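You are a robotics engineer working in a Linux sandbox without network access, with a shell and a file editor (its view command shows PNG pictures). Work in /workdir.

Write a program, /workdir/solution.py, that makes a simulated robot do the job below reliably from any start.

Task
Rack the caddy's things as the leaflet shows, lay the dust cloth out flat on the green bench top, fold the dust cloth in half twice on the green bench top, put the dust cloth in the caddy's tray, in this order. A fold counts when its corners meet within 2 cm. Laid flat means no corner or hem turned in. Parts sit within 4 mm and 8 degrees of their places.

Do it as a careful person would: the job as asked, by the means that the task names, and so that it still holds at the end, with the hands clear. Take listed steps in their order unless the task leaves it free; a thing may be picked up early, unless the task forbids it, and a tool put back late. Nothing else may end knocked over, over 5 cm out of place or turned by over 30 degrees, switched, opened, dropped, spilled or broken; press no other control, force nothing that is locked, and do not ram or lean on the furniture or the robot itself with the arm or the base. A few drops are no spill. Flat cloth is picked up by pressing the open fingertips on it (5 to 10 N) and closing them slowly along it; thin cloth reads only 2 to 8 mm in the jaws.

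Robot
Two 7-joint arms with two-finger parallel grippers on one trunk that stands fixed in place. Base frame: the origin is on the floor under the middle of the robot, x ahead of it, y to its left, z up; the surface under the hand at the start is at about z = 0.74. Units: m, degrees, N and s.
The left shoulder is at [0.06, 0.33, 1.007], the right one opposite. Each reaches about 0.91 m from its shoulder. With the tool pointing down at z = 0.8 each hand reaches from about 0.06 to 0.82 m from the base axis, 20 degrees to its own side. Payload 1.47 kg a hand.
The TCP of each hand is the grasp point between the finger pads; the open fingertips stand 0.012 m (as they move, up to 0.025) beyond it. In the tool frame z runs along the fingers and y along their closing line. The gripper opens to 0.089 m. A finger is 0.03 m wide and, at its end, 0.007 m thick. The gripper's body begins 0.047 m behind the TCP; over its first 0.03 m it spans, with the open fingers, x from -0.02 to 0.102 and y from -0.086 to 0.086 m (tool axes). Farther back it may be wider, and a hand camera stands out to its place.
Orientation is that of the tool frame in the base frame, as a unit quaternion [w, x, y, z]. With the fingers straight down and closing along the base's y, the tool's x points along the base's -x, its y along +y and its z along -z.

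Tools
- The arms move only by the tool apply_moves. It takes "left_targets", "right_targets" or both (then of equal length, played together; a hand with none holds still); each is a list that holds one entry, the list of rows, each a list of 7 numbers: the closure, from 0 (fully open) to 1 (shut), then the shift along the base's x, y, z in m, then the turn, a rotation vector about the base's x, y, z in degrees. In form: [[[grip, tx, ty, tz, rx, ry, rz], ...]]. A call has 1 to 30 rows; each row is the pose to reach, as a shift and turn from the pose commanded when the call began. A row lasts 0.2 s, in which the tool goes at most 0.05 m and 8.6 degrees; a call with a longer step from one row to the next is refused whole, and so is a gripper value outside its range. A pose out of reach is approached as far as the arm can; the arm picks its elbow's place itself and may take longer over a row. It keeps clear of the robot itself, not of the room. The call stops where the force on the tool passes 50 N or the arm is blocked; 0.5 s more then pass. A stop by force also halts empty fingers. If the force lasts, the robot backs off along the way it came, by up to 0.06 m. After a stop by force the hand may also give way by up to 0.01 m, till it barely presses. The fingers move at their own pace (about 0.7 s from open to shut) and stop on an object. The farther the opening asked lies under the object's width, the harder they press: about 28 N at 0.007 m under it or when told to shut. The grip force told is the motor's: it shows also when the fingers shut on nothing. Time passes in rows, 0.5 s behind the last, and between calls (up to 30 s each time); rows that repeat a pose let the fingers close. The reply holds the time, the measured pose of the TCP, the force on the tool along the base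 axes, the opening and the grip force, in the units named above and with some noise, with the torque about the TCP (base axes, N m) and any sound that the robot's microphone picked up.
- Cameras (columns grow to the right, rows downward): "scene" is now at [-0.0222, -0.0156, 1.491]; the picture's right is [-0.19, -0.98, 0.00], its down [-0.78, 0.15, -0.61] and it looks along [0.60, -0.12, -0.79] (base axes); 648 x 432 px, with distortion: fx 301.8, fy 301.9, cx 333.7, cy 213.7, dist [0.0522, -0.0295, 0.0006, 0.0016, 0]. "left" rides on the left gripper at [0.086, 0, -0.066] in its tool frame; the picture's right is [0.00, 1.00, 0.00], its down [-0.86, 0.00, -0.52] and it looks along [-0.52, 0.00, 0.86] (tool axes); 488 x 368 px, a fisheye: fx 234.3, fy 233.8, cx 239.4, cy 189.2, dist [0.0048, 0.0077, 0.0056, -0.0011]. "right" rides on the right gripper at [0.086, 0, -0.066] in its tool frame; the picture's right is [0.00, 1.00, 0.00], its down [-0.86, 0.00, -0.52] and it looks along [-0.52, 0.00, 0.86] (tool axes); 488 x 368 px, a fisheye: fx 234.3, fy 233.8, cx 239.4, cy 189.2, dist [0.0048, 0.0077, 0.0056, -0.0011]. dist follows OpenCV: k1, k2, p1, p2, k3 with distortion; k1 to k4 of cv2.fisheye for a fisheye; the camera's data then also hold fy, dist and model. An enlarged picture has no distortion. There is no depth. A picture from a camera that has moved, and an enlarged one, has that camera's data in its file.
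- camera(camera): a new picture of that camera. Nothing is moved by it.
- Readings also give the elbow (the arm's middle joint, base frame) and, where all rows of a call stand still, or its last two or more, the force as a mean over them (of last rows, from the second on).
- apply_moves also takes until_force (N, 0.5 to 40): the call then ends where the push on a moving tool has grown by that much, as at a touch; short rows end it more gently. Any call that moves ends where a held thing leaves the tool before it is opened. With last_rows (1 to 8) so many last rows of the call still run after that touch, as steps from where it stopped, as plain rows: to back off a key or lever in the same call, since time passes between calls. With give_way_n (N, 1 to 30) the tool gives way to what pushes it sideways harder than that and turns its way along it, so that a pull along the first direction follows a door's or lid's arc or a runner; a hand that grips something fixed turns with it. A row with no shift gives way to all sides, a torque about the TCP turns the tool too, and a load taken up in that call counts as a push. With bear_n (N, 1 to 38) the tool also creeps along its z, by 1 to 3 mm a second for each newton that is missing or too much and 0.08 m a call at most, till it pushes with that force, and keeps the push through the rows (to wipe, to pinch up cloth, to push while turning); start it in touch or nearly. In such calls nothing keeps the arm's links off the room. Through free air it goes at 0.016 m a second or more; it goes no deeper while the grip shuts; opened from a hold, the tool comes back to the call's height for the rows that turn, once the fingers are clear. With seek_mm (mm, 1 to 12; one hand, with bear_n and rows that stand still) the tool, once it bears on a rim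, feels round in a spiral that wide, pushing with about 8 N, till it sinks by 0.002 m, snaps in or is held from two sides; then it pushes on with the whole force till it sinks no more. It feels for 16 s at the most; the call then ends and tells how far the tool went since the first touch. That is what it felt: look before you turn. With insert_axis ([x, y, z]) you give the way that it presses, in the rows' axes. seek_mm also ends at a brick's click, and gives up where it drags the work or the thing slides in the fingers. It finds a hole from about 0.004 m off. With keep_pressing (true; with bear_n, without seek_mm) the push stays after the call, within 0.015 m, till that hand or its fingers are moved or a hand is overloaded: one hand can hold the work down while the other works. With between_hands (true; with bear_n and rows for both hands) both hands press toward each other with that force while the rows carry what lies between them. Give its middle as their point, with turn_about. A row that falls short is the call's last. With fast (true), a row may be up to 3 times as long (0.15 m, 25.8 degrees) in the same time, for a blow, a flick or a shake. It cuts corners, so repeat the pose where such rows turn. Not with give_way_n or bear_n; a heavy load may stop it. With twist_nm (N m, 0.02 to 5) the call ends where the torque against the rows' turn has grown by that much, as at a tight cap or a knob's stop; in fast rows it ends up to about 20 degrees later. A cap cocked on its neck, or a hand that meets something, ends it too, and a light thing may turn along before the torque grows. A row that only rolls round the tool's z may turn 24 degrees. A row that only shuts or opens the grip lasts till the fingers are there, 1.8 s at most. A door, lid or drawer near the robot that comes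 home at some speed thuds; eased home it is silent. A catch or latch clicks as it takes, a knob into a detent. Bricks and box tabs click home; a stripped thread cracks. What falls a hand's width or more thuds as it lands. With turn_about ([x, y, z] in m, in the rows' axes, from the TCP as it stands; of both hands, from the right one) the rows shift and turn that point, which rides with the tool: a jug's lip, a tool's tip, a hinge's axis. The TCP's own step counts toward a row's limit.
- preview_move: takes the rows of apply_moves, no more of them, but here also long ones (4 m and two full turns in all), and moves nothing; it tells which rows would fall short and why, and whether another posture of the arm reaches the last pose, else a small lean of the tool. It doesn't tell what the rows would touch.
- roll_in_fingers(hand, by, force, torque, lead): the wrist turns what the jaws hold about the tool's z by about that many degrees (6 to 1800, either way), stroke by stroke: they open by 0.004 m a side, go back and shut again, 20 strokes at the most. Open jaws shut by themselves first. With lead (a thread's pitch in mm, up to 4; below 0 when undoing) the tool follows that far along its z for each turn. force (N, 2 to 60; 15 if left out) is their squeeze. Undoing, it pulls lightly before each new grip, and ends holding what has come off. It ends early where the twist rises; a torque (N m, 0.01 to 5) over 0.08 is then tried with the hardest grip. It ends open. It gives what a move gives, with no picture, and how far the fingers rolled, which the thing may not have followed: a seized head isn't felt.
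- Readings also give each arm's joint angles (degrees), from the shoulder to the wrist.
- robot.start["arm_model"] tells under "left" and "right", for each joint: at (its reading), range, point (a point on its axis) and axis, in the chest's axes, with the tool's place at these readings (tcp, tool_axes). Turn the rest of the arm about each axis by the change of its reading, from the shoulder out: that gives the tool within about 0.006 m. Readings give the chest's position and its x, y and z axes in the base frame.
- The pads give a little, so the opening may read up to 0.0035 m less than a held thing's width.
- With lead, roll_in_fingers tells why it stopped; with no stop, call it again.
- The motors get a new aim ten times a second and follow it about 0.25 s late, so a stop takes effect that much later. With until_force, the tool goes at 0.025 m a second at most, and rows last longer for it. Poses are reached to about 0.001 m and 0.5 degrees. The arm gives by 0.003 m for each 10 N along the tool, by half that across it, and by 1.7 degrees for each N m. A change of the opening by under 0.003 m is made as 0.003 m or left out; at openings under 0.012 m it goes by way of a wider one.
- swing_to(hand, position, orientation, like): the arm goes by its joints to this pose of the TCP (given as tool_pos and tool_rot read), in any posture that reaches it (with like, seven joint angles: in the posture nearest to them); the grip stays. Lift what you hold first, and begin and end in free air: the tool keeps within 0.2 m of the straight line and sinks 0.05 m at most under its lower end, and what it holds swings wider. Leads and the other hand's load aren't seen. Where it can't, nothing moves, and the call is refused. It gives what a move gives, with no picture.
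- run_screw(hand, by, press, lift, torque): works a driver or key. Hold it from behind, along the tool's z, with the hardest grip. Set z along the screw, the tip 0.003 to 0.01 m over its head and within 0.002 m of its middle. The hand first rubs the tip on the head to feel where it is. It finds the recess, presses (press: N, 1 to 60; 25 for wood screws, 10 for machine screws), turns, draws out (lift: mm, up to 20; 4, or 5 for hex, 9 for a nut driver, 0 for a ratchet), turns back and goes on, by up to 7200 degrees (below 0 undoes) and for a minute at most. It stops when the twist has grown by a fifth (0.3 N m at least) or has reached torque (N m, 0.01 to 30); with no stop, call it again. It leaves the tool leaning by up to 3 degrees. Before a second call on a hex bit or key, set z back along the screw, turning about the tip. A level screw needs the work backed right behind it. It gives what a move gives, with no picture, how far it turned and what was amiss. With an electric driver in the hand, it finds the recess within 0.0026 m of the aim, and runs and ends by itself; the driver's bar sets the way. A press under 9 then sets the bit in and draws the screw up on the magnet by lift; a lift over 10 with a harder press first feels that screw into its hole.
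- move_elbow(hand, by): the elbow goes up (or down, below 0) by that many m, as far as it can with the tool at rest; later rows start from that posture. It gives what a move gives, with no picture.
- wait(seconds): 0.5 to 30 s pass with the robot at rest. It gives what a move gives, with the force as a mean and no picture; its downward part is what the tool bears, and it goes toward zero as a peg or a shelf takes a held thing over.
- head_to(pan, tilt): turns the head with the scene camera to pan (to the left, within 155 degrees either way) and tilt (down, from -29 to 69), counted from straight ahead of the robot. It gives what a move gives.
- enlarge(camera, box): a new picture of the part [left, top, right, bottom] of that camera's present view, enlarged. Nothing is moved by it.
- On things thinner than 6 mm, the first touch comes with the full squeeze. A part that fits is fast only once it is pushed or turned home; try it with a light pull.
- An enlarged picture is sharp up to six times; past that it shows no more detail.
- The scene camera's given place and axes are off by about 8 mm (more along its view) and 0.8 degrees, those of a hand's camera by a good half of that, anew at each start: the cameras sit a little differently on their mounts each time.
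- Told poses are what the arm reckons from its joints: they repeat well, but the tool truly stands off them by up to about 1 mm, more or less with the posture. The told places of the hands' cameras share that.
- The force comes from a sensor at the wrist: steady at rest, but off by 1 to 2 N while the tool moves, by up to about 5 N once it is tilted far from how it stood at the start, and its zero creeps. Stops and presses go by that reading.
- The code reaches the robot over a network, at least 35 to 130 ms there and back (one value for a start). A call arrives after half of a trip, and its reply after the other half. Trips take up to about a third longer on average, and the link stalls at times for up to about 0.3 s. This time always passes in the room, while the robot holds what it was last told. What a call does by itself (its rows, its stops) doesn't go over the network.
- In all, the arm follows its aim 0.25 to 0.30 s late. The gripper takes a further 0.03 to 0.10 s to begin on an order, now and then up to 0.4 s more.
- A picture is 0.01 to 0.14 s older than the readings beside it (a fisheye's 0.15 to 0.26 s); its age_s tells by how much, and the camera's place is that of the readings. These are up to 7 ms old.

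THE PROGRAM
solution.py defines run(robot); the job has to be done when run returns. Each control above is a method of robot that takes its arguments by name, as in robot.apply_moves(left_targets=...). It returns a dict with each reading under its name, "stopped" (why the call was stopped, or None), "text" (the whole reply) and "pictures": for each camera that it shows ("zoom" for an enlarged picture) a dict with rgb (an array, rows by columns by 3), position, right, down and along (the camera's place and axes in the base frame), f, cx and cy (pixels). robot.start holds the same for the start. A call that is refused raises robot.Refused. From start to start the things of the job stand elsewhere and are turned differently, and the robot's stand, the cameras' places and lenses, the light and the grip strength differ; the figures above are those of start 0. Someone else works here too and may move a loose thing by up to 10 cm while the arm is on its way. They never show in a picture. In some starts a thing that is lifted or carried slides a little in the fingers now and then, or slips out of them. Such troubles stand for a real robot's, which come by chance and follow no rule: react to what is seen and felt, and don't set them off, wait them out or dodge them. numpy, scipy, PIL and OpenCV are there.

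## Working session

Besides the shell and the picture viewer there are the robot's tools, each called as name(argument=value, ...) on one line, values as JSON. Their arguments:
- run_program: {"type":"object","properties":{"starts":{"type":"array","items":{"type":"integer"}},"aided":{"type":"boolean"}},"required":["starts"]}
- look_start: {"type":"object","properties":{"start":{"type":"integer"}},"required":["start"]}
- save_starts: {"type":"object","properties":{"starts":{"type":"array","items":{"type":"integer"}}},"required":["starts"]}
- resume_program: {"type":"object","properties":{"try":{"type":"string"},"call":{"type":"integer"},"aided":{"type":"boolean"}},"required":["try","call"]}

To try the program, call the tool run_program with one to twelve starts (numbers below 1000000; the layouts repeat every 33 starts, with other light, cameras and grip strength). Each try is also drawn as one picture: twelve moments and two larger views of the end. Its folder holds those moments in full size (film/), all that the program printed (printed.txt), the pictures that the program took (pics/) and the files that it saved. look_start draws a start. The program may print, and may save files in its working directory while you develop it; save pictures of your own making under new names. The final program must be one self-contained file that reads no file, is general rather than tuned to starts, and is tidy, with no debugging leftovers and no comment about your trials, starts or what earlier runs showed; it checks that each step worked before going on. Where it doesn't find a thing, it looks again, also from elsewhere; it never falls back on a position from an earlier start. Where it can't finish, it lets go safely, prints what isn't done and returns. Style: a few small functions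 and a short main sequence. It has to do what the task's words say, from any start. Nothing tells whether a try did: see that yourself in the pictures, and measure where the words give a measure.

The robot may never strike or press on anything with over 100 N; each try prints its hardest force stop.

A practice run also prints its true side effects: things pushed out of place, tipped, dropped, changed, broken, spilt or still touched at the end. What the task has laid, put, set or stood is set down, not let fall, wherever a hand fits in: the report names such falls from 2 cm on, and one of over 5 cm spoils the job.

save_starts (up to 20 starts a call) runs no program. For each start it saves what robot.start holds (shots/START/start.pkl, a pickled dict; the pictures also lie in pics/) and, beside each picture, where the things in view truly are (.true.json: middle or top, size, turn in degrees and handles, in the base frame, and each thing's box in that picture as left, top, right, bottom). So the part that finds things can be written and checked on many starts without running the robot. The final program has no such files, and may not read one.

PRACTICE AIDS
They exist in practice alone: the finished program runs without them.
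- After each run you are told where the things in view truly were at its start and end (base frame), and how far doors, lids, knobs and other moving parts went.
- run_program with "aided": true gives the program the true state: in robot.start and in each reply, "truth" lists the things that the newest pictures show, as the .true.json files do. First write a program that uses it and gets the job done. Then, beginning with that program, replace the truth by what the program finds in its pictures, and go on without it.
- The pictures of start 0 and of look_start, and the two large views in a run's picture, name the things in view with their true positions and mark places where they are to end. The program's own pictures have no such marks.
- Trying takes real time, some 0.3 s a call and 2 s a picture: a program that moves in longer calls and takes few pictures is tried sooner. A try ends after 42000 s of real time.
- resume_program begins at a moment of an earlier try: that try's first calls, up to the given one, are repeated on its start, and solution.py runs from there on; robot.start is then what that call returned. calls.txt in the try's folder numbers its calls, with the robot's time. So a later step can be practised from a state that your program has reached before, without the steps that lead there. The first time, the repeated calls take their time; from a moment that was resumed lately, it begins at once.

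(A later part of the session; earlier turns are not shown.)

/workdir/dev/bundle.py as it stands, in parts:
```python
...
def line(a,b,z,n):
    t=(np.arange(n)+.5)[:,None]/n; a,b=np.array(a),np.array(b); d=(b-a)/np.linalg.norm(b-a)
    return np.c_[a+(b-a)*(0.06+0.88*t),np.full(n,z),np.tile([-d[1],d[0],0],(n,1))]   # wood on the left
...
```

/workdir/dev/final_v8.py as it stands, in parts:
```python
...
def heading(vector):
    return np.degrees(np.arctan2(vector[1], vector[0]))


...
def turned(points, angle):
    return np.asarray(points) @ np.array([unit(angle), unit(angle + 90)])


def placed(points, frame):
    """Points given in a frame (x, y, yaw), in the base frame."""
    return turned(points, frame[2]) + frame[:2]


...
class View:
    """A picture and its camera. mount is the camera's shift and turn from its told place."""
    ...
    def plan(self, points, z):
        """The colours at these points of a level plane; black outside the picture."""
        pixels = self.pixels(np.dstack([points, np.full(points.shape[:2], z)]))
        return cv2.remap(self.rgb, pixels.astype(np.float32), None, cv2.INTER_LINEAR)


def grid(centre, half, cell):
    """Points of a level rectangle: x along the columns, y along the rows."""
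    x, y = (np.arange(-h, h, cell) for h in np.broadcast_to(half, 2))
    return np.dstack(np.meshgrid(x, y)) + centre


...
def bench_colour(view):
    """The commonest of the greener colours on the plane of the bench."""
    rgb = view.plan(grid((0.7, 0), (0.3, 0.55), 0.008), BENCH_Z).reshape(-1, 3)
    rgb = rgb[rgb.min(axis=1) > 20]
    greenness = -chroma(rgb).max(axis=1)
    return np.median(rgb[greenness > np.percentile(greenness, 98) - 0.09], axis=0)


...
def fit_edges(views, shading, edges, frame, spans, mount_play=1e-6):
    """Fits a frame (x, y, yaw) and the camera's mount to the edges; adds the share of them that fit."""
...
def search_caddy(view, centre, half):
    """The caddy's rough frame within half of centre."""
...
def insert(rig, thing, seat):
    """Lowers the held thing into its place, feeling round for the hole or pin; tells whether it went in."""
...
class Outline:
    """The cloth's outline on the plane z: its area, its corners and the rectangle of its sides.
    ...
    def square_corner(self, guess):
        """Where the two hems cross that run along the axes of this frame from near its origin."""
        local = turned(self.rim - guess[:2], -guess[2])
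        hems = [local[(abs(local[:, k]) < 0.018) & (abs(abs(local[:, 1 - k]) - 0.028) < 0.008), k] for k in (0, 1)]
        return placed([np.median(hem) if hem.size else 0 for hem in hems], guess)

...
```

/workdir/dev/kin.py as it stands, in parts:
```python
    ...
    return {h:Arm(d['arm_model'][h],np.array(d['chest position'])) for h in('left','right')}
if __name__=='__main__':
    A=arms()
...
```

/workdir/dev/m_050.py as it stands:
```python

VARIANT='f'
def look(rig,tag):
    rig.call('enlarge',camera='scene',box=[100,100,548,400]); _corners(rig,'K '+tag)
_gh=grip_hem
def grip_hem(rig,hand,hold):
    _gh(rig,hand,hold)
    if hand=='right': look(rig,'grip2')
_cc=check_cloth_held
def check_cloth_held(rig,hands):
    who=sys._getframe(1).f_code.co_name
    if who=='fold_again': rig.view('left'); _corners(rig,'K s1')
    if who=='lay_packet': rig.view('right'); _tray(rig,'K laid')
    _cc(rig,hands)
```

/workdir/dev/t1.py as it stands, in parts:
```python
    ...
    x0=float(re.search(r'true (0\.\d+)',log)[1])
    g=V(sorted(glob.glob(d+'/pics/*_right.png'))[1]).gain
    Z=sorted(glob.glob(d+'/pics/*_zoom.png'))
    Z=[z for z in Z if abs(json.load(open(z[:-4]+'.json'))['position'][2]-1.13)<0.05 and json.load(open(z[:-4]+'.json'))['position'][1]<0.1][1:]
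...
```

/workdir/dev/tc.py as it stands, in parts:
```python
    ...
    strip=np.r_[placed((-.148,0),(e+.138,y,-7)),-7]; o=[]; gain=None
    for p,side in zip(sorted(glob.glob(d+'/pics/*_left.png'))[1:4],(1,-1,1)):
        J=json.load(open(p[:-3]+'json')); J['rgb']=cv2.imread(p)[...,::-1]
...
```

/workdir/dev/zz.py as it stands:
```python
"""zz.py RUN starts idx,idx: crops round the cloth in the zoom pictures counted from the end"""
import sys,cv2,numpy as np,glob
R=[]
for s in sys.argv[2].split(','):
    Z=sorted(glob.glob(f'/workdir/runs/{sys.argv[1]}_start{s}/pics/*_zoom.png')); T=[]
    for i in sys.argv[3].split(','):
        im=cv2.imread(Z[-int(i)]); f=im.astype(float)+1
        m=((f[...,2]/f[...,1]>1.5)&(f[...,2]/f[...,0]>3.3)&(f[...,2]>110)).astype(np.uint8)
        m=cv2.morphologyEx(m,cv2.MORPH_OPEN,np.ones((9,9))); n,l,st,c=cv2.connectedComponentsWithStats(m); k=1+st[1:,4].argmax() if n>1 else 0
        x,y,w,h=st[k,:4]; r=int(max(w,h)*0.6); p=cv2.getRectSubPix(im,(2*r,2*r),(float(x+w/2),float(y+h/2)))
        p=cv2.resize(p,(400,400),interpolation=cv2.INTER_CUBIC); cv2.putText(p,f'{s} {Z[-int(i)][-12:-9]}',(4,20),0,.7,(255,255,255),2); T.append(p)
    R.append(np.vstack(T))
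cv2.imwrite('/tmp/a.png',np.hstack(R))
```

View /tmp/b.png

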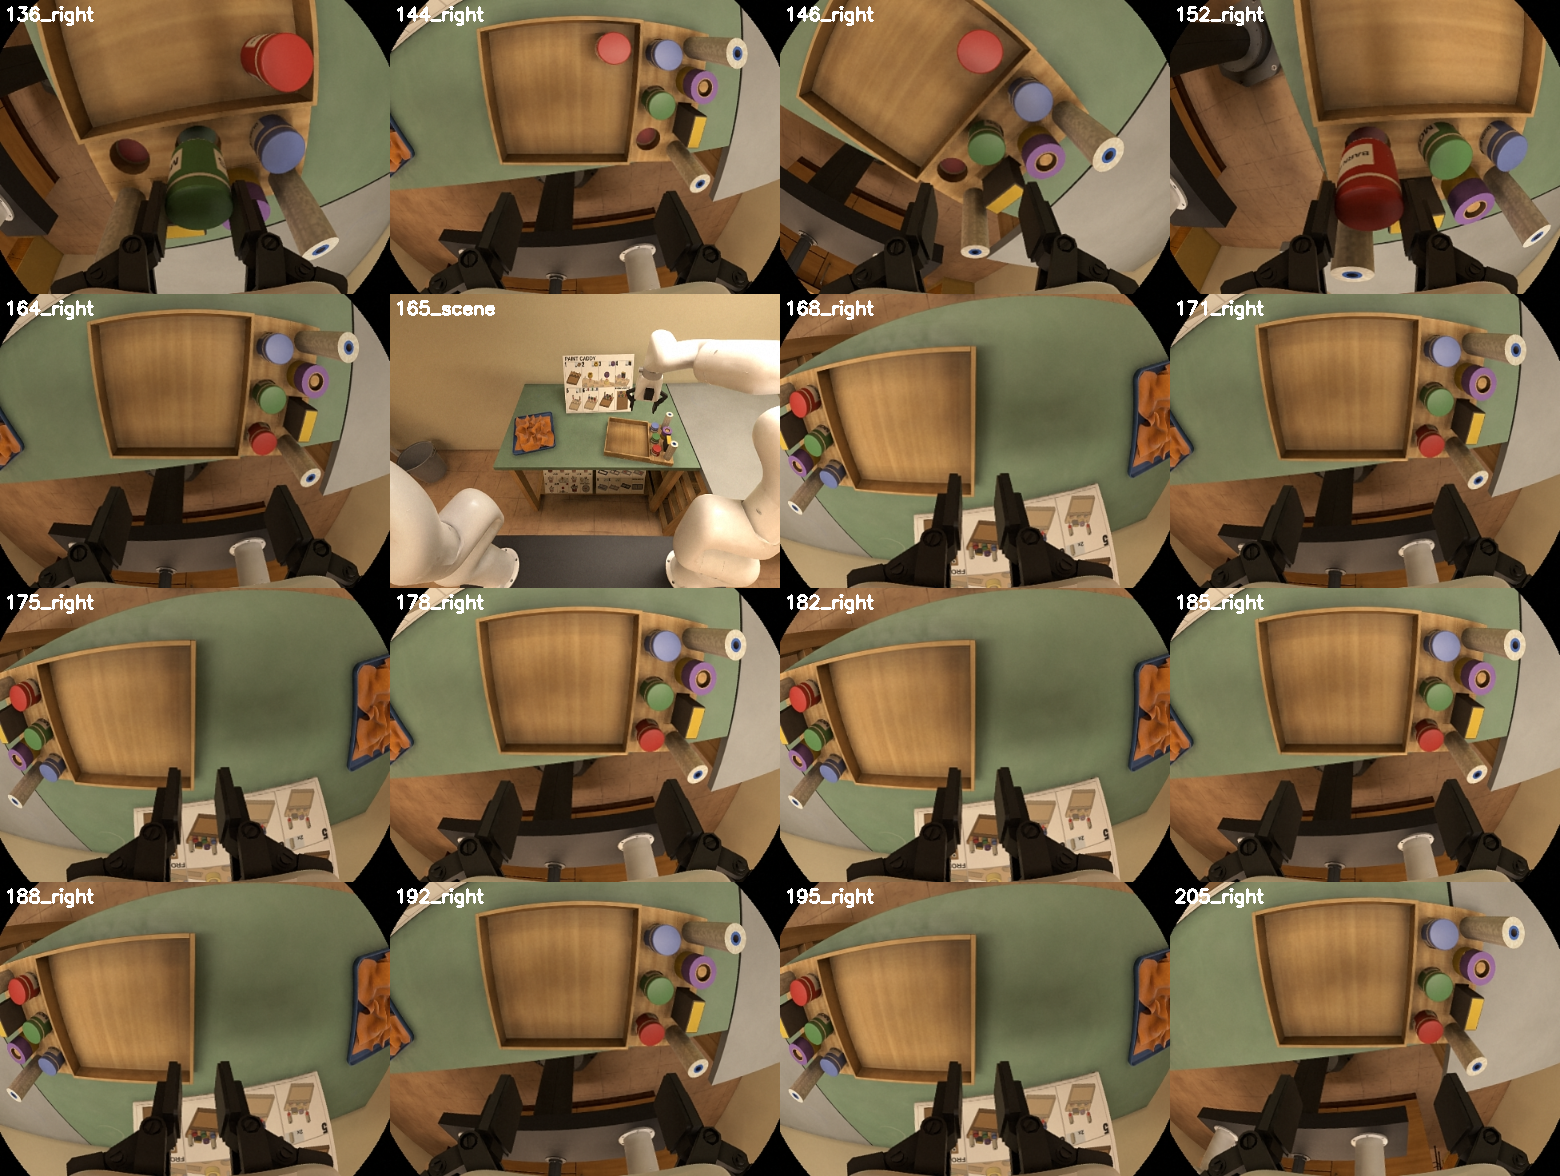

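```bash
cd /workdir; sed -n '/^class View/,/^CADDY/p' solution.py | head -175; sed -n '/^def fit_caddy/,/^def /p;/^def overview/,/^def survey_caddy/p' solution.py
```

```text
class View:
    """A picture and its camera. mount is the camera's shift and turn from its told place."""

    def __init__(self, picture, mount):
        self.picture, self.mount = picture, mount
        self.rgb = picture["rgb"].astype(np.float32) + 1
        self.axes = np.array([picture["right"], picture["down"], picture["along"]])
        self.position = np.array(picture["position"])

    def pixels(self, points, mount=None):
        mount = self.mount if mount is None else mount
        local = ((points - self.position) @ self.axes.T - mount[:3]) @ Rotation.from_rotvec(mount[3:]).as_matrix()
        flat = local[..., :2] / np.maximum(local[..., 2:], 1e-3)
        radius = np.linalg.norm(flat, axis=-1, keepdims=True) + 1e-9
        model, k = self.picture.get("model"), self.picture.get("dist")
        if model == "fisheye":
            angle = np.arctan(radius)
            flat = flat * angle / radius * np.polyval([*k[::-1], 1], angle ** 2)
        elif model == "radial":
            square, skew = np.minimum(radius ** 2, 2.5), np.array([k[3], k[2]])
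            flat = flat * (np.polyval([k[4], k[1], k[0], 1], square) + 2 * (flat @ skew)[..., None]) + square * skew
        focus = [self.picture["f"], self.picture.get("fy", self.picture["f"])]
        return flat * focus + [self.picture["cx"], self.picture["cy"]]

    def plan(self, points, z):
        """The colours at these points of a level plane; black outside the picture."""
        pixels = self.pixels(np.dstack([points, np.full(points.shape[:2], z)]))
        return cv2.remap(self.rgb, pixels.astype(np.float32), None, cv2.INTER_LINEAR)


def grid(centre, half, cell):
    """Points of a level rectangle: x along the columns, y along the rows."""
    x, y = (np.arange(-h, h, cell) for h in np.broadcast_to(half, 2))
    return np.dstack(np.meshgrid(x, y)) + centre


def chroma(rgb):
    rgb = np.log(np.maximum(rgb, 1.0))
    return rgb[..., ::2] - rgb[..., 1:2]


def likeness(rgb, colour, spread):
    return np.exp(-0.5 * (distance(chroma(rgb), chroma(np.array(colour, float))) / spread) ** 2)


def bench_colour(view):
    """The commonest of the greener colours on the plane of the bench."""
    rgb = view.plan(grid((0.7, 0), (0.3, 0.55), 0.008), BENCH_Z).reshape(-1, 3)
    rgb = rgb[rgb.min(axis=1) > 20]
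    greenness = -chroma(rgb).max(axis=1)
    return np.median(rgb[greenness > np.percentile(greenness, 98) - 0.09], axis=0)


def side_edges(corners, z, count):
    """Edge samples (x, y, z, inward x, inward y) along a face that lies left of these corners."""
    samples = []
    for a, b in zip(corners, corners[1:]):
        inward = unit(heading(np.subtract(b, a)) + 90)
        samples += [(*point, z, *inward) for point in np.linspace(a, b, count + 2)[1:-1]]
    return np.array(samples)


def box_edges(centre, half, z, count, hole=False):
    corners = centre + np.multiply(half, [(-1, -1), (1, -1), (1, 1), (-1, 1), (-1, -1)])
    return side_edges(corners[::-1] if hole else corners, z, count)


def round_edges(centre, radius, z, count, hole=False):
    outward = unit(np.arange(count) * 360 / count).T
    return np.c_[centre + radius * outward, np.full(count, z), outward if hole else -outward]


def edges_at(edges, frame):
    return np.c_[placed(edges[:, :2], frame), edges[:, 2], turned(edges[:, 3:], frame[2])]


def match_edges(shade, points, edges, yaws):
    """For each point of a plan: how well a bright face with these edges fits there, and at what yaw."""
    cell = points[0, 1, 0] - points[0, 0, 0]
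    slope = np.dstack(np.gradient(cv2.GaussianBlur(shade.astype(np.float32), (0, 0), 1.0))[::-1])
    slope /= np.linalg.norm(slope, axis=2, keepdims=True) + 4
    half = int(distance(edges[:, :2], 0).max() / cell) + 2
    scores = []
    for yaw in yaws:
        samples = edges_at(edges, (0, 0, yaw))
        kernel = np.zeros((2 * half + 1, 2 * half + 1, 2), np.float32)
        np.add.at(kernel, tuple(np.round(samples[:, 1::-1].T / cell).astype(int) + half), samples[:, 3:])
        scores.append(sum(cv2.filter2D(slope[..., i], -1, kernel[..., i], borderType=cv2.BORDER_CONSTANT)
                          for i in range(2)) / len(edges))
    return np.max(scores, axis=0), np.array(yaws)[np.argmax(scores, axis=0)]


def trace_edges(view, shade, edges, mount, span):
    """Seeks the edges within span pixels: which are found, where, their normals, how many are in view."""
    points, inward = edges[:, :3], np.c_[edges[:, 3:], np.zeros(len(edges))]
    pixels = view.pixels(points, mount)
    along = view.pixels(points + 1e-3 * np.cross(inward, [0, 0, 1]), mount) - pixels
    along /= np.linalg.norm(along, axis=1, keepdims=True) + 1e-9
    across = along[:, ::-1] * [1, -1]
    offsets = np.arange(-span, span + 0.1, 0.5)
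    lines = [pixels[:, None] + offsets[:, None] * across[:, None] + s * along[:, None] for s in (-1.5, 0, 1.5)]
    values = map_coordinates(shade, np.array(lines).T[::-1], order=1, cval=-1e4).mean(axis=2).T
    slope = np.gradient(values, 0.5, axis=1)
    peak = slope.argmax(axis=1).clip(1, len(offsets) - 2)
    before, top, after = (slope[np.arange(len(peak)), peak + d] for d in (-1, 0, 1))
    side_hidden = ((view.position - points) * inward).sum(axis=1) > -0.015
    in_view = side_hidden & (values.min(axis=1) > -300)
    found = in_view & (top > 4) & (top >= before) & (top >= after)
    offset = offsets[peak] + 0.25 * (before - after) / np.minimum(before - 2 * top + after, -1e-6)
    return found, (pixels + offset[:, None] * across)[found], across[found], in_view.sum()


def fit_edges(views, shading, edges, frame, spans, mount_play=1e-6):
    """Fits a frame (x, y, yaw) and the camera's mount to the edges; adds the share of them that fit."""
    shades = [cv2.GaussianBlur(shading(view.rgb).astype(np.float32), (0, 0), 0.7) for view in views]
    guess = state = np.r_[frame, views[0].mount]
    play = np.r_[0.02, 0.02, 10, np.repeat([mount_play, 2 * mount_play], 3)]
    for span in spans:
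        traces = [trace_edges(view, shade, edges_at(edges, state), state[3:], span)
                  for view, shade in zip(views, shades)]

        def misses(trial):
            points = edges_at(edges, trial)[:, :3]
            return np.concatenate([((view.pixels(points[found], trial[3:]) - pixels) * normals).sum(axis=1)
                                   for view, (found, pixels, normals, _) in zip(views, traces)])

        slopes = np.array([(misses(state + change) - misses(state)) / 0.01 for change in 0.01 * np.diag(play)]).T
        for tolerance in (span / 2, span / 4, span / 8, span / 8):
            miss = misses(state)
            weighted = slopes.T / (1 + (miss / tolerance) ** 2)
            gradient = weighted @ miss + (state - guess) / play
            state = state - play * np.linalg.solve(weighted @ slopes + np.eye(9), gradient)
    return state[:3], state[3:], np.sum(abs(misses(state)) < 0.8) / max(sum(t[3] for t in traces), len(edges) / 3)


# ------------------------------------------------- the caddy and its things
# The caddy's frame has its origin in the middle of the tray and y toward the rack.

TRAY_Z, RACK_Z, WALL_Z, PIN_Z = 0.746, 0.766, 0.776, 0.811
WELL = 0.022  # its radius
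CADDY_MIDDLE = np.array([0, 0.057])
def fit_caddy(view, guess):
    """The caddy's frame in this view, or None."""
    frame, _, share = fit_edges([view], woodiness, CADDY_EDGES, guess, (6, 3, 2))
    if share < 0.5:
        frame, _, share = fit_edges([view], woodiness, CADDY_EDGES, search_caddy(view, guess[:2], 0.15), (8, 6, 3, 2))
    return frame if share > 0.4 else None


def find_top(view, thing, z, centre, half, avoid=(), least=0.35):
def overview(frame, yaw):
    return in_reach("right", Pose(*placed((0, 0.04), frame) - 0.016 * unit(yaw), 0.95, yaw))


def find_caddy(rig):
    """The caddy's rough frame, from the head."""
    rig.park("right")
    frame = search_caddy(rig.view("scene"), (0.62, -0.3), (0.3, 0.55))
    rig.swing("right", overview(frame, bearing("right", frame[:2])))
    return frame


def calibrate(rig):
    """Finds the caddy and, from three sides of it, how the right camera sits on its mount; gives the caddy's frame."""
    for pan in (0, -20, 10):
        rig.call("head_to", pan=pan, tilt=50)
        guess, views = find_caddy(rig), []
        for turn in (0, -80, 80):
            rig.move({"right": overview(guess, bearing("right", guess[:2]) + turn)}, rest=1)
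            views.append(rig.view("right"))
        for view in views:
            frame, mount, share = fit_edges(views, woodiness, CADDY_EDGES, search_caddy(view, guess[:2], 0.15),
                                            (10, 6, 4, 3, 2), 0.004)
            if share > 0.5:
                rig.mounts["right"] = mount
                return frame
    raise Failed("the caddy was not found")


def survey_caddy(rig, guess, racked=()):
```

```bash
cd /workdir/dev; ./py zz.py 065 733,739,740,744 4,2,1; for s in 733 739 740 744; do echo $s $(awk '{printf "%s", substr($4,1,1)}' ../runs/065_start$s/calls.txt | sed 's/.*ecaess//'); done
```

```text
733 aaaaaaaaaaaaaassaaeaaaaaassaaeaaaaaaaaaaaaacacaacsaaaaaaaaaassaaeacaacaacaacaeaaaaaaesaaaaacaaaaaaeacaaaaaaacaacaacss
739 aaaaaaaaaaaaaassaaeaaaaaassaaeaaaaaaaaaaaaacacaacsaaaaaaaaaassaaeacaeaaaaaaesaaaaacaaaaaaeacaaaaaaacss
740 aaaaaaaaaaaaaassaaeaaaaaassaaeaaaaaaaaaaaaacacaacsaaaaaaaaaassaaeacaeaaaaaaesaaaaacaaaaaaess
744 aaaaaaaaaaaaaassaaeaaaaaassaaeaaaaaassaaeaaaaaaaaaaaaacacaacsaaaaaaaaaassaaeacaacaacaeaaaaaaesaaaaacaaaaaaeacaaaaaaacss
```

View /tmp/a.png

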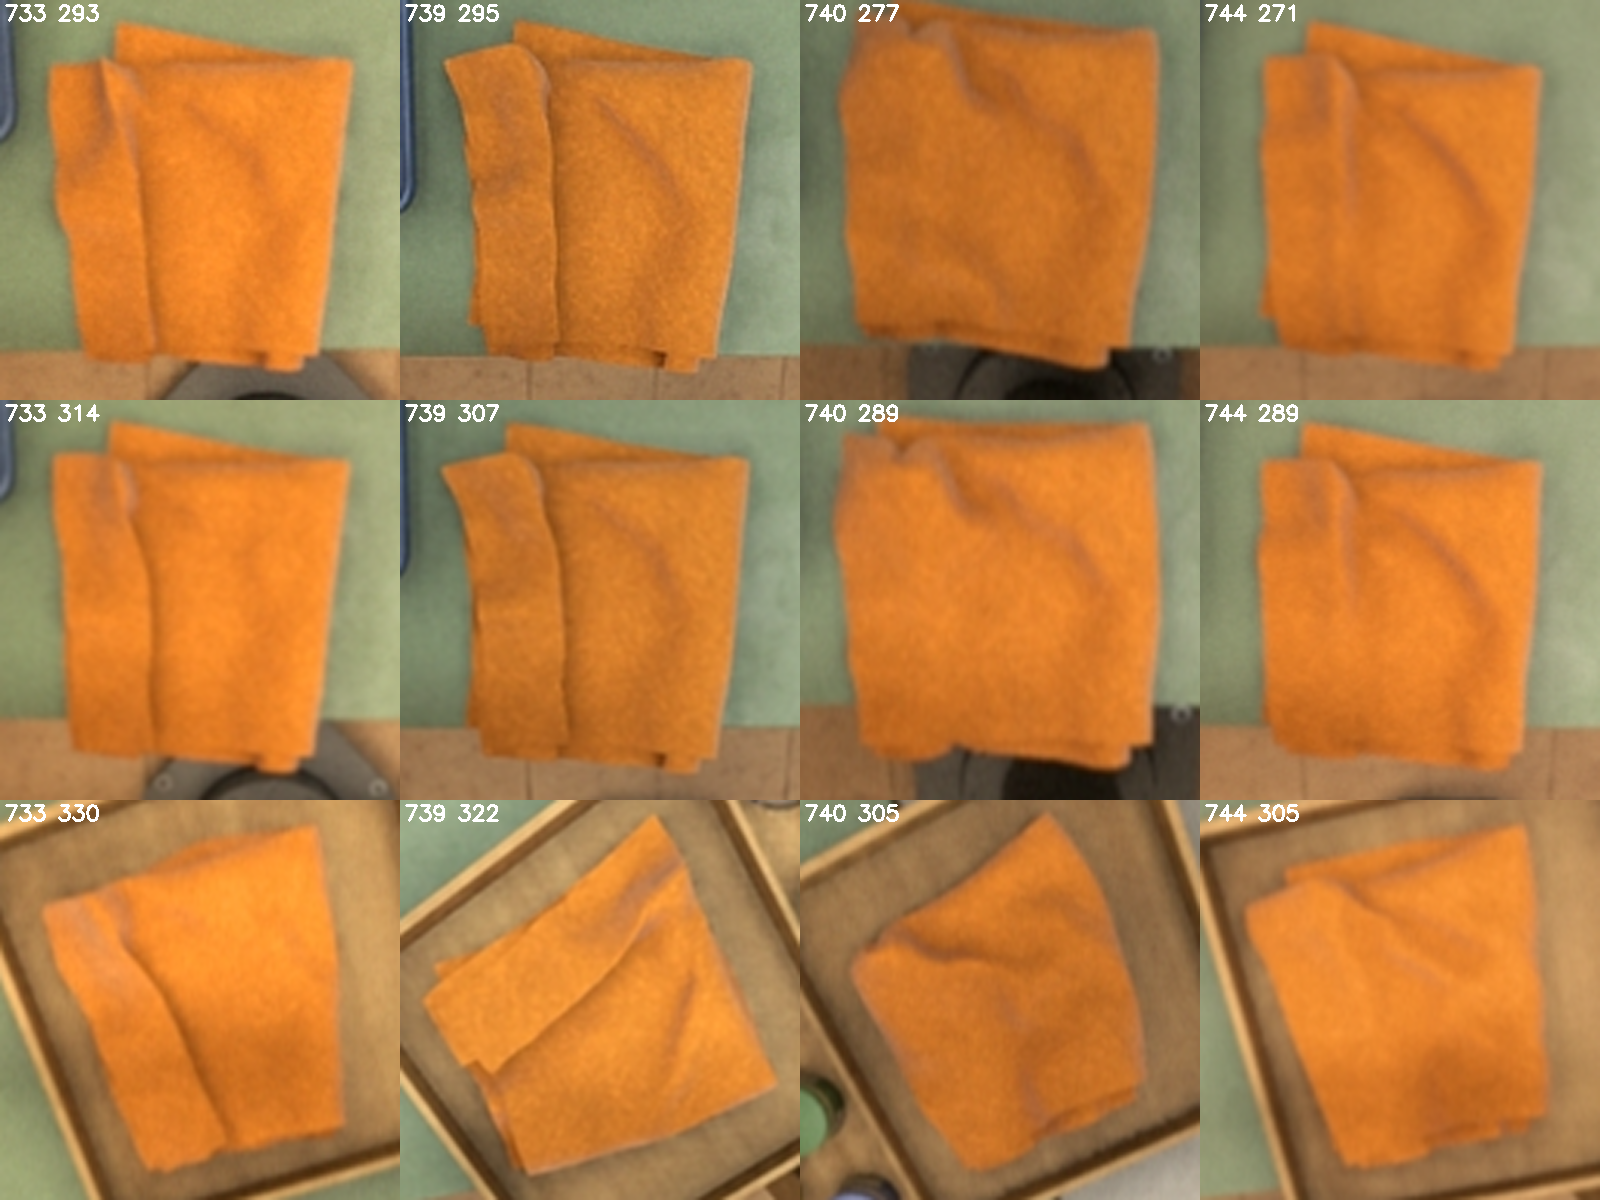

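```bash
cd /workdir/dev; cat > pv.py <<'E'
"""pv.py RUN:start,...: plans before and after the second fold"""
import sys,glob,json,cv2,numpy as np
sys.path.insert(0,'/workdir/dev')
import final_v8 as S
def load(f):
    p=json.load(open(f[:-4]+'.json')); p['rgb']=cv2.imread(f)[...,::-1].copy(); return S.View(p,np.zeros(6))
def pics(run,s):
    d=f'/workdir/runs/{run}_start{s}/pics'; num=lambda f:int(f.split('/')[-1][:3])
    L=[f for f in sorted(glob.glob(d+'/*_left.png')) if num(f)>50]; Z=sorted(glob.glob(d+'/*_zoom.png'))
    return [z for z in Z if num(z)<num(L[0])][-1],L[:3],[z for z in Z if num(z)>num(L[2])][0]
if __name__=='__main__':
    R=[]
    for a in sys.argv[1].split(','):
        run,s=a.split(':'); flat,L,pk=pics(run,s); v=load(pk); V=[load(f) for f in L]
        c=(V[0].position[:2]+V[2].position[:2])/2+(0.07,-0.12)
        g=S.grid(c,(0.13,0.2),0.001); T=[]
        for w in (V[0],V[2],V[1],v):
            im=np.ascontiguousarray(w.plan(g,0.743).transpose(1,0,2)[::-1,::-1,::-1].clip(0,255).astype(np.uint8))
            for k in range(0,400,50): im[:,k]=im[:,k]//2+100
            for k in range(0,260,50): im[k]=im[k]//2+100
            cv2.putText(im,s,(4,20),0,.6,(255,255,255),2); T.append(im)
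        R.append(np.hstack(T))
    cv2.imwrite('/tmp/a.png',np.vstack(R))
E
cat ../runs/065_start733/pics/293_zoom.json | head -c 600; ./py pv.py 065:733,065:739,065:744,065:735,065:738
```

```text
{"position": [0.4193, 0.0521, 1.1513], "right": [-0.0061, -1.0, 0.0016], "down": [-0.9445, 0.0063, 0.3286], "along": [-0.3286, 0.0004, -0.9445], "f": 211.3, "cx": 242.5, "cy": 290.7, "age_s": 0.233}
```

View /tmp/a.png

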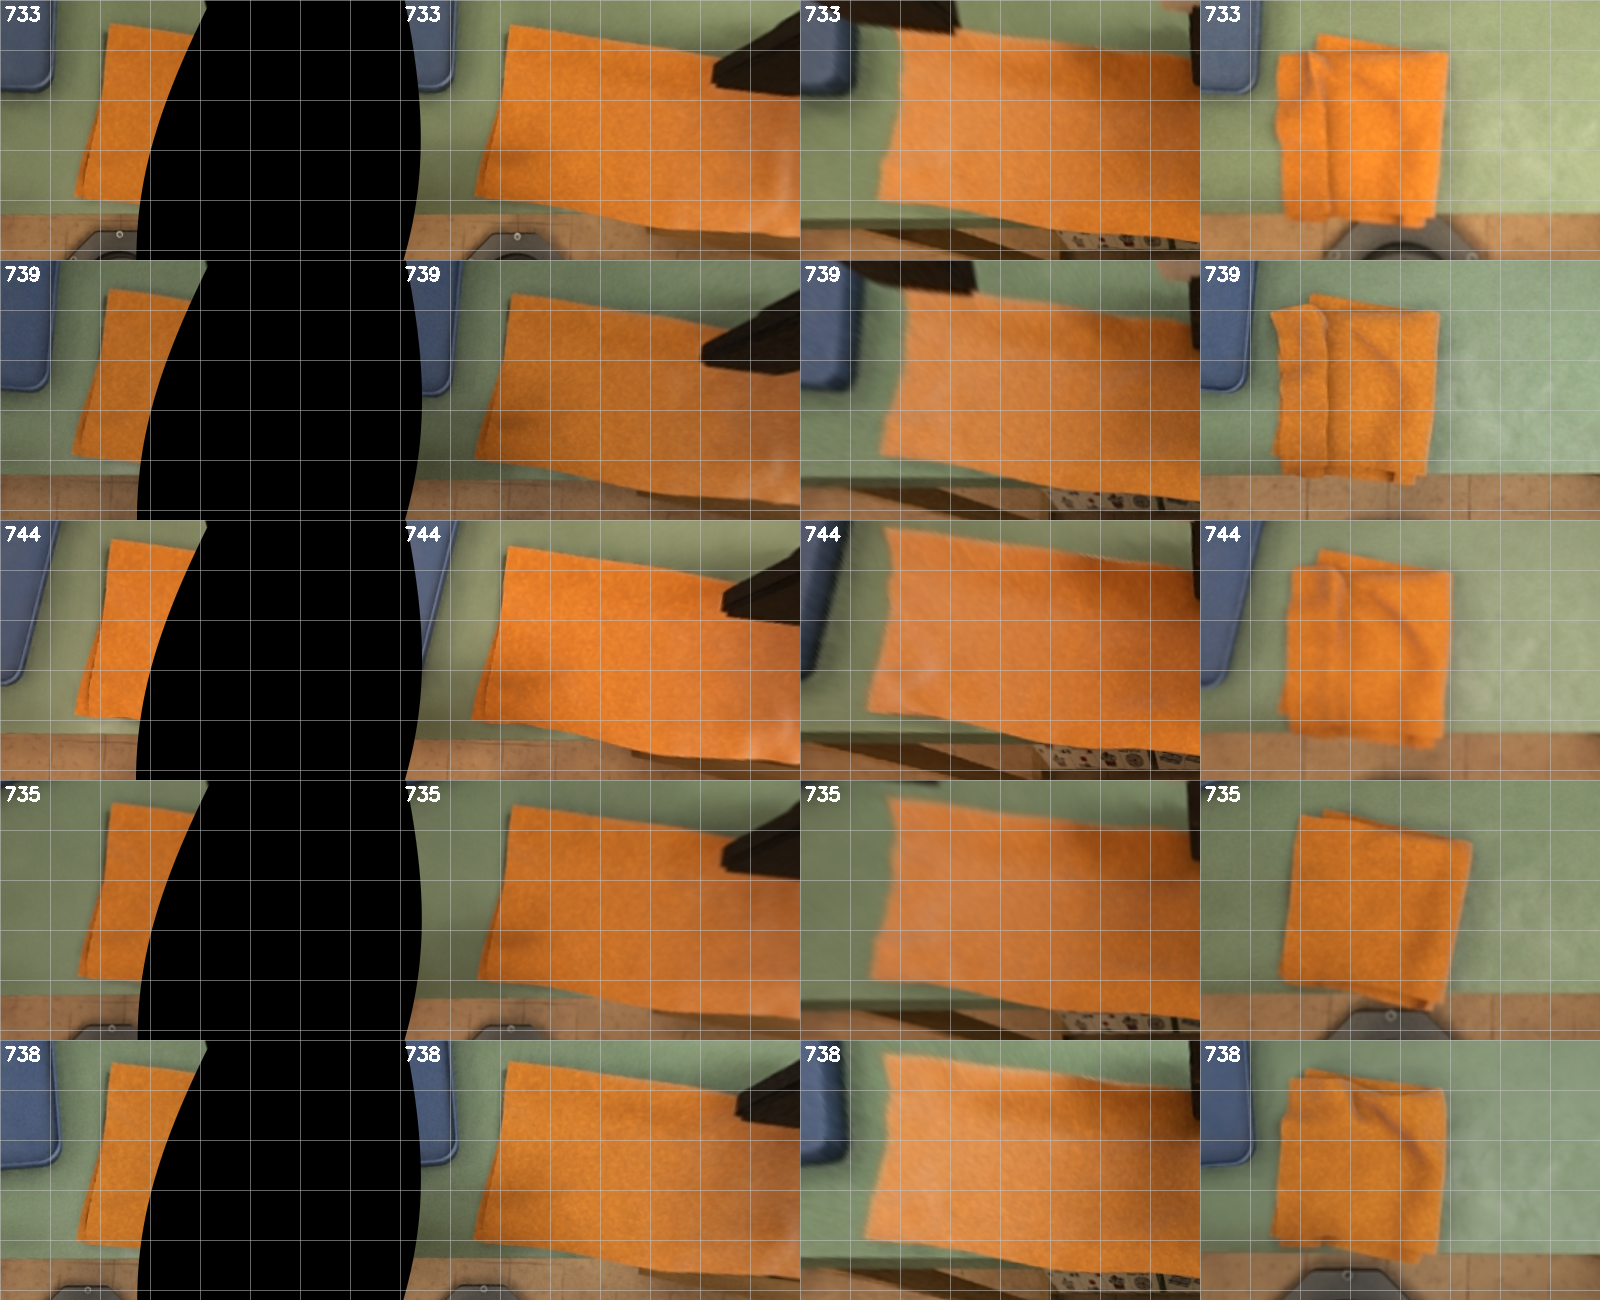

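```bash
cd /workdir/dev; sed -n '/^class Outline/,/^def bench_edge/p' final_v8.py; sed -n '/def view/,/def /p' final_v8.py; ls m_0*.py | tail -12; grep -n "SKIP\|skip\|def run\|def do_job" m_050.py hooks*.py build.sh 2>/dev/null | head; cat build.sh; sed -n '/^FLAT/,$p' ../runs/062_start704/log.txt | cut -c1-210 | head -24
```

```text
class Outline:
    """The cloth's outline on the plane z: its area, its corners and the rectangle of its sides.

    Wood and floor in the shade are nearly as orange, so the window (centre, half, yaw) should leave them out,
    unless the cloth is evenly lit and darkest, a share of the brightest red, tells them apart.
    """

    def __init__(self, view, centre, half, z, yaw=0.0, darkest=0.0):
        points = placed(grid(0, half, 0.001), np.r_[centre, yaw])
        rgb = cv2.GaussianBlur(view.plan(points, z), (0, 0), 1.0)
        mask = (likeness(rgb, CLOTH_COLOUR, 0.42) > 0.5) & (rgb[..., 0] >= darkest * np.percentile(rgb[..., 0], 90))
        mask = cv2.morphologyEx(mask.astype(np.uint8), cv2.MORPH_OPEN, np.ones((5, 5)))
        mask = cv2.morphologyEx(mask, cv2.MORPH_CLOSE, np.ones((15, 15)))
        contours, _ = cv2.findContours(mask, cv2.RETR_EXTERNAL, cv2.CHAIN_APPROX_NONE)
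        contour = max(contours, key=cv2.contourArea, default=None)
        self.area = 0 if contour is None else cv2.contourArea(contour) * 1e-6
        if self.area < 0.1 * min(CLOTH ** 2, mask.size * 1e-6):
            raise Failed("the cloth was not found")
        self.rim = points[contour[:, 0, 1], contour[:, 0, 0]]
        middle, _, angle = cv2.minAreaRect(np.float32(1000 * self.rim))
        box = np.r_[np.array(middle) / 1000, wrap(angle, 0, 90)]
        local = turned(self.rim - box[:2], -box[2])
        central = abs(local) < 0.7 * local.max(axis=0)
        sides = np.array([[np.median(local[central[:, 1 - k] & (sign * local[:, k] > 0), k]) for k in (0, 1)]
                          for sign in (-1, 1)])
        self.centre, self.yaw, self.size = placed(sides.mean(axis=0), box), box[2], sides[1] - sides[0]

    def point(self, away, left):
        return placed((away, left), np.r_[self.centre, self.yaw])

    def corner(self, end, side):
        return self.rim[np.argmax(self.rim @ turned((end, 1.3 * side), self.yaw))]

    def square_corner(self, guess):
        """Where the two hems cross that run along the axes of this frame from near its origin."""
        local = turned(self.rim - guess[:2], -guess[2])
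        hems = [local[(abs(local[:, k]) < 0.018) & (abs(abs(local[:, 1 - k]) - 0.028) < 0.008), k] for k in (0, 1)]
        return placed([np.median(hem) if hem.size else 0 for hem in hems], guess)

    def near_side(self, y):
        return np.median([self.rim[abs(self.rim[:, 1] - y - step) < 0.002, 0].min() for step in (-0.01, 0, 0.01)])

    def dent(self):
        """How far the worst corner or hem falls short of the spread cloth's."""
        local = abs(turned(self.rim - self.centre, -self.yaw))
        corners = [distance(self.rim, self.point(end * CLOTH / 2, side * CLOTH / 2)).min()
                   for end in (NEAR, FAR) for side in SIDE.values()]
        return max(CLOTH / 2 - local.max(axis=1).min(), *corners, *(CLOTH - self.size))


def bench_edge(view, y):
    def view(self, camera, box=None):
        if box is None:
            picture = self.call("camera", camera=camera)["pictures"][camera]
        else:
            picture = self.call("enlarge", camera=camera, box=box)["pictures"]["zoom"]
        view = View(picture, self.mounts[camera])
        if camera not in self.gains:
            self.gains[camera] = BENCH_COLOUR / bench_colour(view)
        view.rgb *= self.gains[camera]
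        return view


# ------------------------------------------------------------------- vision

BENCH_COLOUR = np.array([105, 120, 85], np.float32)  # all pictures are balanced to this


class View:
    """A picture and its camera. mount is the camera's shift and turn from its told place."""

    def __init__(self, picture, mount):
m_036.py
m_037.py
m_044.py
m_045.py
m_048.py
m_049.py
m_050.py
m_051.py
m_052.py
m_056.py
m_057.py
m_062.py
#!/bin/bash
# usage: build.sh MAIN.py  (dev build)
cd /workdir; cat dev/src/[a-y]_*.py dev/debug.py "$@" > solution.py; python3 -c "import ast;ast.parse(open('solution.py').read())"
FLAT
pinched t=399.7 l:[0.5316, 0.03, 0.7661] [-90.0, 0.0, 0.0] F[-0.1, -0.3, 0.2] T[0.03, -0.03, 0.0] w0.0027 g10.8 r:[0.5307, -0.2615, 0.7671] [90.0, -0.0, -0.0] F[0.2, 0.3, -0.2] T[-0.03, 0.02, 0.0] w0.0024 g26.3
  Q pinched true [[331, 59, 1], [36, 50, 1], [34, -287, 1], [328, -280, 2]] top 0.783 open 0.89 spread 456
  Q hanging true [[-5, 62, 12], [-26, 50, 13], [-24, -282, 12], [-5, -276, 13]] top 0.921 open 0.11 spread 345
Q hands t=405.1 l:[0.3177, 0.0332, 0.9046] [-90.0, -0.0, 0.0] F[0.1, -0.2, -0.3] T[-0.01, -0.01, 0.0] w0.0027 g10.9 r:[0.3183, -0.2587, 0.905] [90.0, 0.0, 0.0] F[0.5, 0.1, -0.2] T[-0.01, 0.06, 0.0] w0.0024 g26.
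corner 1 -90 [9.7, 64.8]
corner -1 -90 [-34.2, -276.4]
corner 1 90 [11.5, 87.8]
strip [-0.0113 -0.0943 -7.3331] guess [-0.0099 -0.095  -7.    ] corners [0 0]
  peek true [[10, 79, 1], [8, 68, 3], [-28, -266, -3], [-26, -260, -5]] top 0.768 open 0.51 spread 347
hem t=440.3 l:[0.3481, -0.2429, 0.7491] [90.0, 39.0, -0.0] F[1.8, -0.1, 5.1] T[0.04, -0.22, 0.0] w0.0027 g26.2 
  K s1 true [[11, 79, 1], [9, 67, 3], [17, 61, 42], [23, 61, 37]] top 0.782 open 0.25 spread 22
seen t 467.2 c [ 78. -12.] size [170. 160.] yaw -2.8 area 0.233 dent 180
   true [[7, 79, 1], [6, 67, 3], [-3, 65, 8], [7, 67, 9]] top 0.771 open 0.26 spread 17
FOLD2
survey t 471.2 racked 8 loose 0 [   0.5127   -0.497  -127.579 ]
  cerr [-1.3 -0. ] 0.4 items bl(-74,145) gr(-2,146) pu(-37,202) re(71,145) ro(88,202) ro(-91,201) sa(27,204) ye(-39,202)
seen t 475.0 c [ 78. -13.] size [171. 160.] yaw -3.1 area 0.234 dent 180
   true [[7, 79, 1], [6, 67, 3], [-3, 65, 8], [7, 67, 9]] top 0.771 open 0.26 spread 17
seen t 488.1 c [ 56. -11.] size [172. 161.] yaw 0.0 area 0.236 dent 179
   true [[-18, 77, 1], [-19, 65, 2], [-28, 64, 3], [-17, 68, 8]] top 0.771 open 0.26 spread 16
PUSHED
hem t=499.9 r:[0.3477, 0.0445, 0.7463] [90.0, 51.0, 0.0] F[2.1, -0.1, 8.8] T[-0.05, -0.32, -0.04] w0.0069 g25.7 
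  K grip2 true [[-16, 76, 13], [-17, 65, 16], [-23, 68, 24], [-17, 70, 19]] top 0.771 open 0.26 spread 11
```

```bash
cd /workdir/dev; cat > pw.py <<'E'
"""pw.py RUN,..: strip before (blue outline) over the packet after the second fold, in the strip's frame"""
import sys,glob,json,cv2,numpy as np,pickle,os
from multiprocessing import Pool
import final_v8 as S
from pv import load,pics
def bal(V):
    g=S.BENCH_COLOUR/S.bench_colour(V[0])
    return g
def cal(run,s):
    d=f'/workdir/runs/{run}_start{s}/pics'
    V=[load(f) for f in sorted(glob.glob(d+'/*_right.png')) if not f.split('/')[-1].startswith('000')][:3]
    g=bal(V)
    for v in V: v.rgb*=g
    c=V[0].position[:2]+V[0].axes[2][:2]*0.25
    for v in V:
        frame,mount,share=S.fit_edges(V,S.woodiness,S.CADDY_EDGES,S.search_caddy(v,c,0.2),(10,6,4,3,2),0.004)
        if share>0.5: break
    return g,mount,share,frame
def one(a):
    run,s=a
    try:
        flat,L,pk=pics(run,s); g,mount,share,_=cal(run,s)
        v=load(pk); v.mount=mount; v.rgb*=g
        V=[load(f) for f in L]; g=bal(V)
        for w in V: w.rgb*=g
        # guess from the camera places
        gl=(V[0].position[:2]+V[2].position[:2])/2; guess=np.r_[gl-S.turned((0,S.CLOTH/2),-7),-7]
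        def corner(w,side):
            q=np.r_[S.placed((0,side*S.CLOTH/2),guess),-7]
            return S.Outline(w,q[:2],0.045,0.742,-7,darkest=0.55).square_corner(q)
        l,r,ag=corner(V[0],1),corner(V[1],-1),corner(V[2],1)
        strip=np.r_[(r+ag)/2,S.heading(l-r)-90]
        B=np.mean([S.Outline(w,S.placed((0.09,0.15),strip),(0.12,0.05),0.744,strip[2]).corner(1,1) for w in (V[0],V[2])],0)
        loc=lambda p:S.turned(p-strip[:2],-strip[2])*1000
        pts=S.placed(S.grid((0.085,0.09),(0.12,0.125),0.001),strip)
        im=np.ascontiguousarray(v.plan(pts,0.746).transpose(1,0,2)[::-1,::-1,::-1].clip(0,255).astype(np.uint8))
        px=lambda q:(int(215-q[1]),int(205-q[0]))
        for p in (B,(l+ag)/2): cv2.circle(im,px(loc(p)),3,(255,0,0),-1)
        cv2.line(im,px((-30,0)),px((200,0)),(255,255,255),1)
        cv2.putText(im,f'{s} {strip[2]:.1f}',(60,120),0,.6,(255,255,255),2)
        o=S.Outline(v,S.placed((0.085,0.09),strip),0.13,0.746,strip[2]); R=loc(o.rim)
        top=R[(R[:,0]>125)&(R[:,0]<150)][:,1].max(); cre=R[(R[:,0]>125)&(R[:,0]<150)][:,1].min(); cn=R[(R[:,0]>20)&(R[:,0]<45)][:,1].min()
        return s,im[:240,:250],f'{s} share {share:.2f} way {strip[2]:5.1f} shift {(strip[:2]-guess[:2]).round(3)*1000} near {loc((l+ag)/2).round()} B {loc(B).round()} top y {top:.0f} crease far {cre:.0f} near {cn:.0f}'
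    except Exception as e: return s,np.zeros((240,250,3),np.uint8),f'{s} {e!r}'
if __name__=='__main__':
    A=[(r,d.split('start')[-1]) for r in sys.argv[1].split(',') for d in sorted(glob.glob(f'/workdir/runs/{r}_start*'))]
    with Pool(8) as p: R=p.map(one,A)
    for r in R: print(r[2])
    T=[r[1] for r in R]; T+=[T[0]*0]*(-len(T)%6)
    cv2.imwrite('/tmp/a.png',np.vstack([np.hstack(T[i:i+6]) for i in range(0,len(T),6)]))
E
time ./py pw.py 063,064,065
```

```text
709 share 0.89 way  -7.5 shift [-0.  0.] near [ -0. 173.] B [174. 160.] top y 172 crease far 18 near 8
710 share 0.91 way  -7.3 shift [-1. -0.] near [ -0. 171.] B [169. 160.] top y 172 crease far 7 near 10
711 share 0.89 way  -7.2 shift [0. 0.] near [  0. 170.] B [164. 161.] top y 170 crease far 17 near 11
712 share 0.86 way  -7.8 shift [-1. -1.] near [  0. 172.] B [167. 160.] top y 173 crease far 16 near 10
713 share 0.92 way  -7.7 shift [-2. -2.] near [  0. 170.] B [166. 160.] top y 174 crease far 18 near 11
714 share 0.90 way  -7.0 shift [-1. -1.] near [  0. 170.] B [166. 160.] top y 167 crease far 17 near 8
715 share 0.92 way  -7.2 shift [-2. -1.] near [  0. 172.] B [167. 162.] top y 168 crease far 17 near 6
716 share 0.91 way  -7.8 shift [-0.  0.] near [ -0. 171.] B [175. 160.] top y 174 crease far 5 near 9
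717 share 0.91 way  -8.2 shift [-1.  3.] near [  0. 173.] B [174. 160.] top y 182 crease far 22 near 15
718 share 0.86 way  -8.3 shift [0. 3.] near [ -0. 171.] B [162. 161.] top y 178 crease far 19 near 12
719 share 0.94 way  -7.5 shift [1. 0.] near [  0. 172.] B [176. 158.] top y 169 crease far 15 near 9
720 share 0.89 way  -7.5 shift [-1.  0.] near [ -0. 171.] B [167. 161.] top y 166 crease far 11 near 5
721 share 0.93 way  -7.3 shift [-3. -5.] near [  0. 172.] B [166. 160.] top y 182 crease far 21 near 13
722 share 0.95 way  -7.3 shift [4. 0.] near [ -0. 171.] B [167. 159.] top y 169 crease far 13 near 5
723 share 0.95 way  -8.2 shift [1. 1.] near [ -0. 171.] B [170. 161.] top y 168 crease far 11 near 8
724 share 0.90 way  -7.2 shift [1. 0.] near [  0. 171.] B [162. 159.] top y 170 crease far 16 near 7
725 share 0.88 way  -8.0 shift [-2. -1.] near [ -0. 172.] B [174. 160.] top y 177 crease far 7 near 8
726 share 0.92 way  -7.0 shift [ 1. -1.] near [ -0. 172.] B [174. 160.] top y 172 crease far 15 near 8
727 share 0.88 way  -7.7 shift [-0. -0.] near [  0. 171.] B [164. 161.] top y 175 crease far 20 near 11
728 share 0.92 way  -7.7 shift [-1. -0.] near [ -0. 171.] B [164. 161.] top y 170 crease far 14 near 8
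729 share 0.92 way  -8.3 shift [-1.  3.] near [ -0. 173.] B [172. 161.] top y 179 crease far 25 near 20
730 share 0.87 way  -7.7 shift [1. 1.] near [ -0. 170.] B [165. 159.] top y 176 crease far 17 near 10
731 share 0.88 way  -7.6 shift [0. 1.] near [  0. 171.] B [168. 160.] top y 173 crease far 19 near 10
732 share 0.90 way  -7.3 shift [-2. -1.] near [  0. 171.] B [167. 160.] top y 170 crease far 18 near 13
733 share 0.87 way  -8.2 shift [-0.  2.] near [  0. 172.] B [172. 162.] top y 189 crease far 26 near 20
734 IndexError('list index out of range')
735 share 0.93 way  -8.0 shift [-0. -2.] near [  0. 172.] B [172. 162.] top y 174 crease far 4 near 10
736 share 0.91 way  -7.2 shift [-1. -0.] near [  0. 170.] B [163. 158.] top y 171 crease far 16 near 10
737 share 0.93 way  -7.5 shift [-0.  2.] near [  0. 171.] B [166. 160.] top y 175 crease far 15 near 8
738 share 0.93 way  -6.5 shift [0. 1.] near [  0. 171.] B [178. 158.] top y 170 crease far 15 near 11
739 share 0.94 way  -8.3 shift [-1.  3.] near [ -0. 171.] B [166. 160.] top y 192 crease far 27 near 21
740 share 0.92 way  -7.3 shift [-2. -1.] near [  0. 172.] B [169. 161.] top y 177 crease far 20 near 15
741 share 0.90 way  -7.5 shift [-1.  1.] near [  0. 171.] B [164. 161.] top y 167 crease far 22 near 15
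742 share 0.89 way  -8.0 shift [-1.  1.] near [  0. 172.] B [166. 162.] top y 175 crease far 17 near 12
743 share 0.86 way  -7.7 shift [-1.  1.] near [ -0. 171.] B [169. 160.] top y 180 crease far 17 near 10
744 share 0.83 way  -7.6 shift [2. 3.] near [ -0. 172.] B [173. 159.] top y 174 crease far 18 near 11
real	0m27.548s
user	0m48.255s
sys	0m2.621s
```

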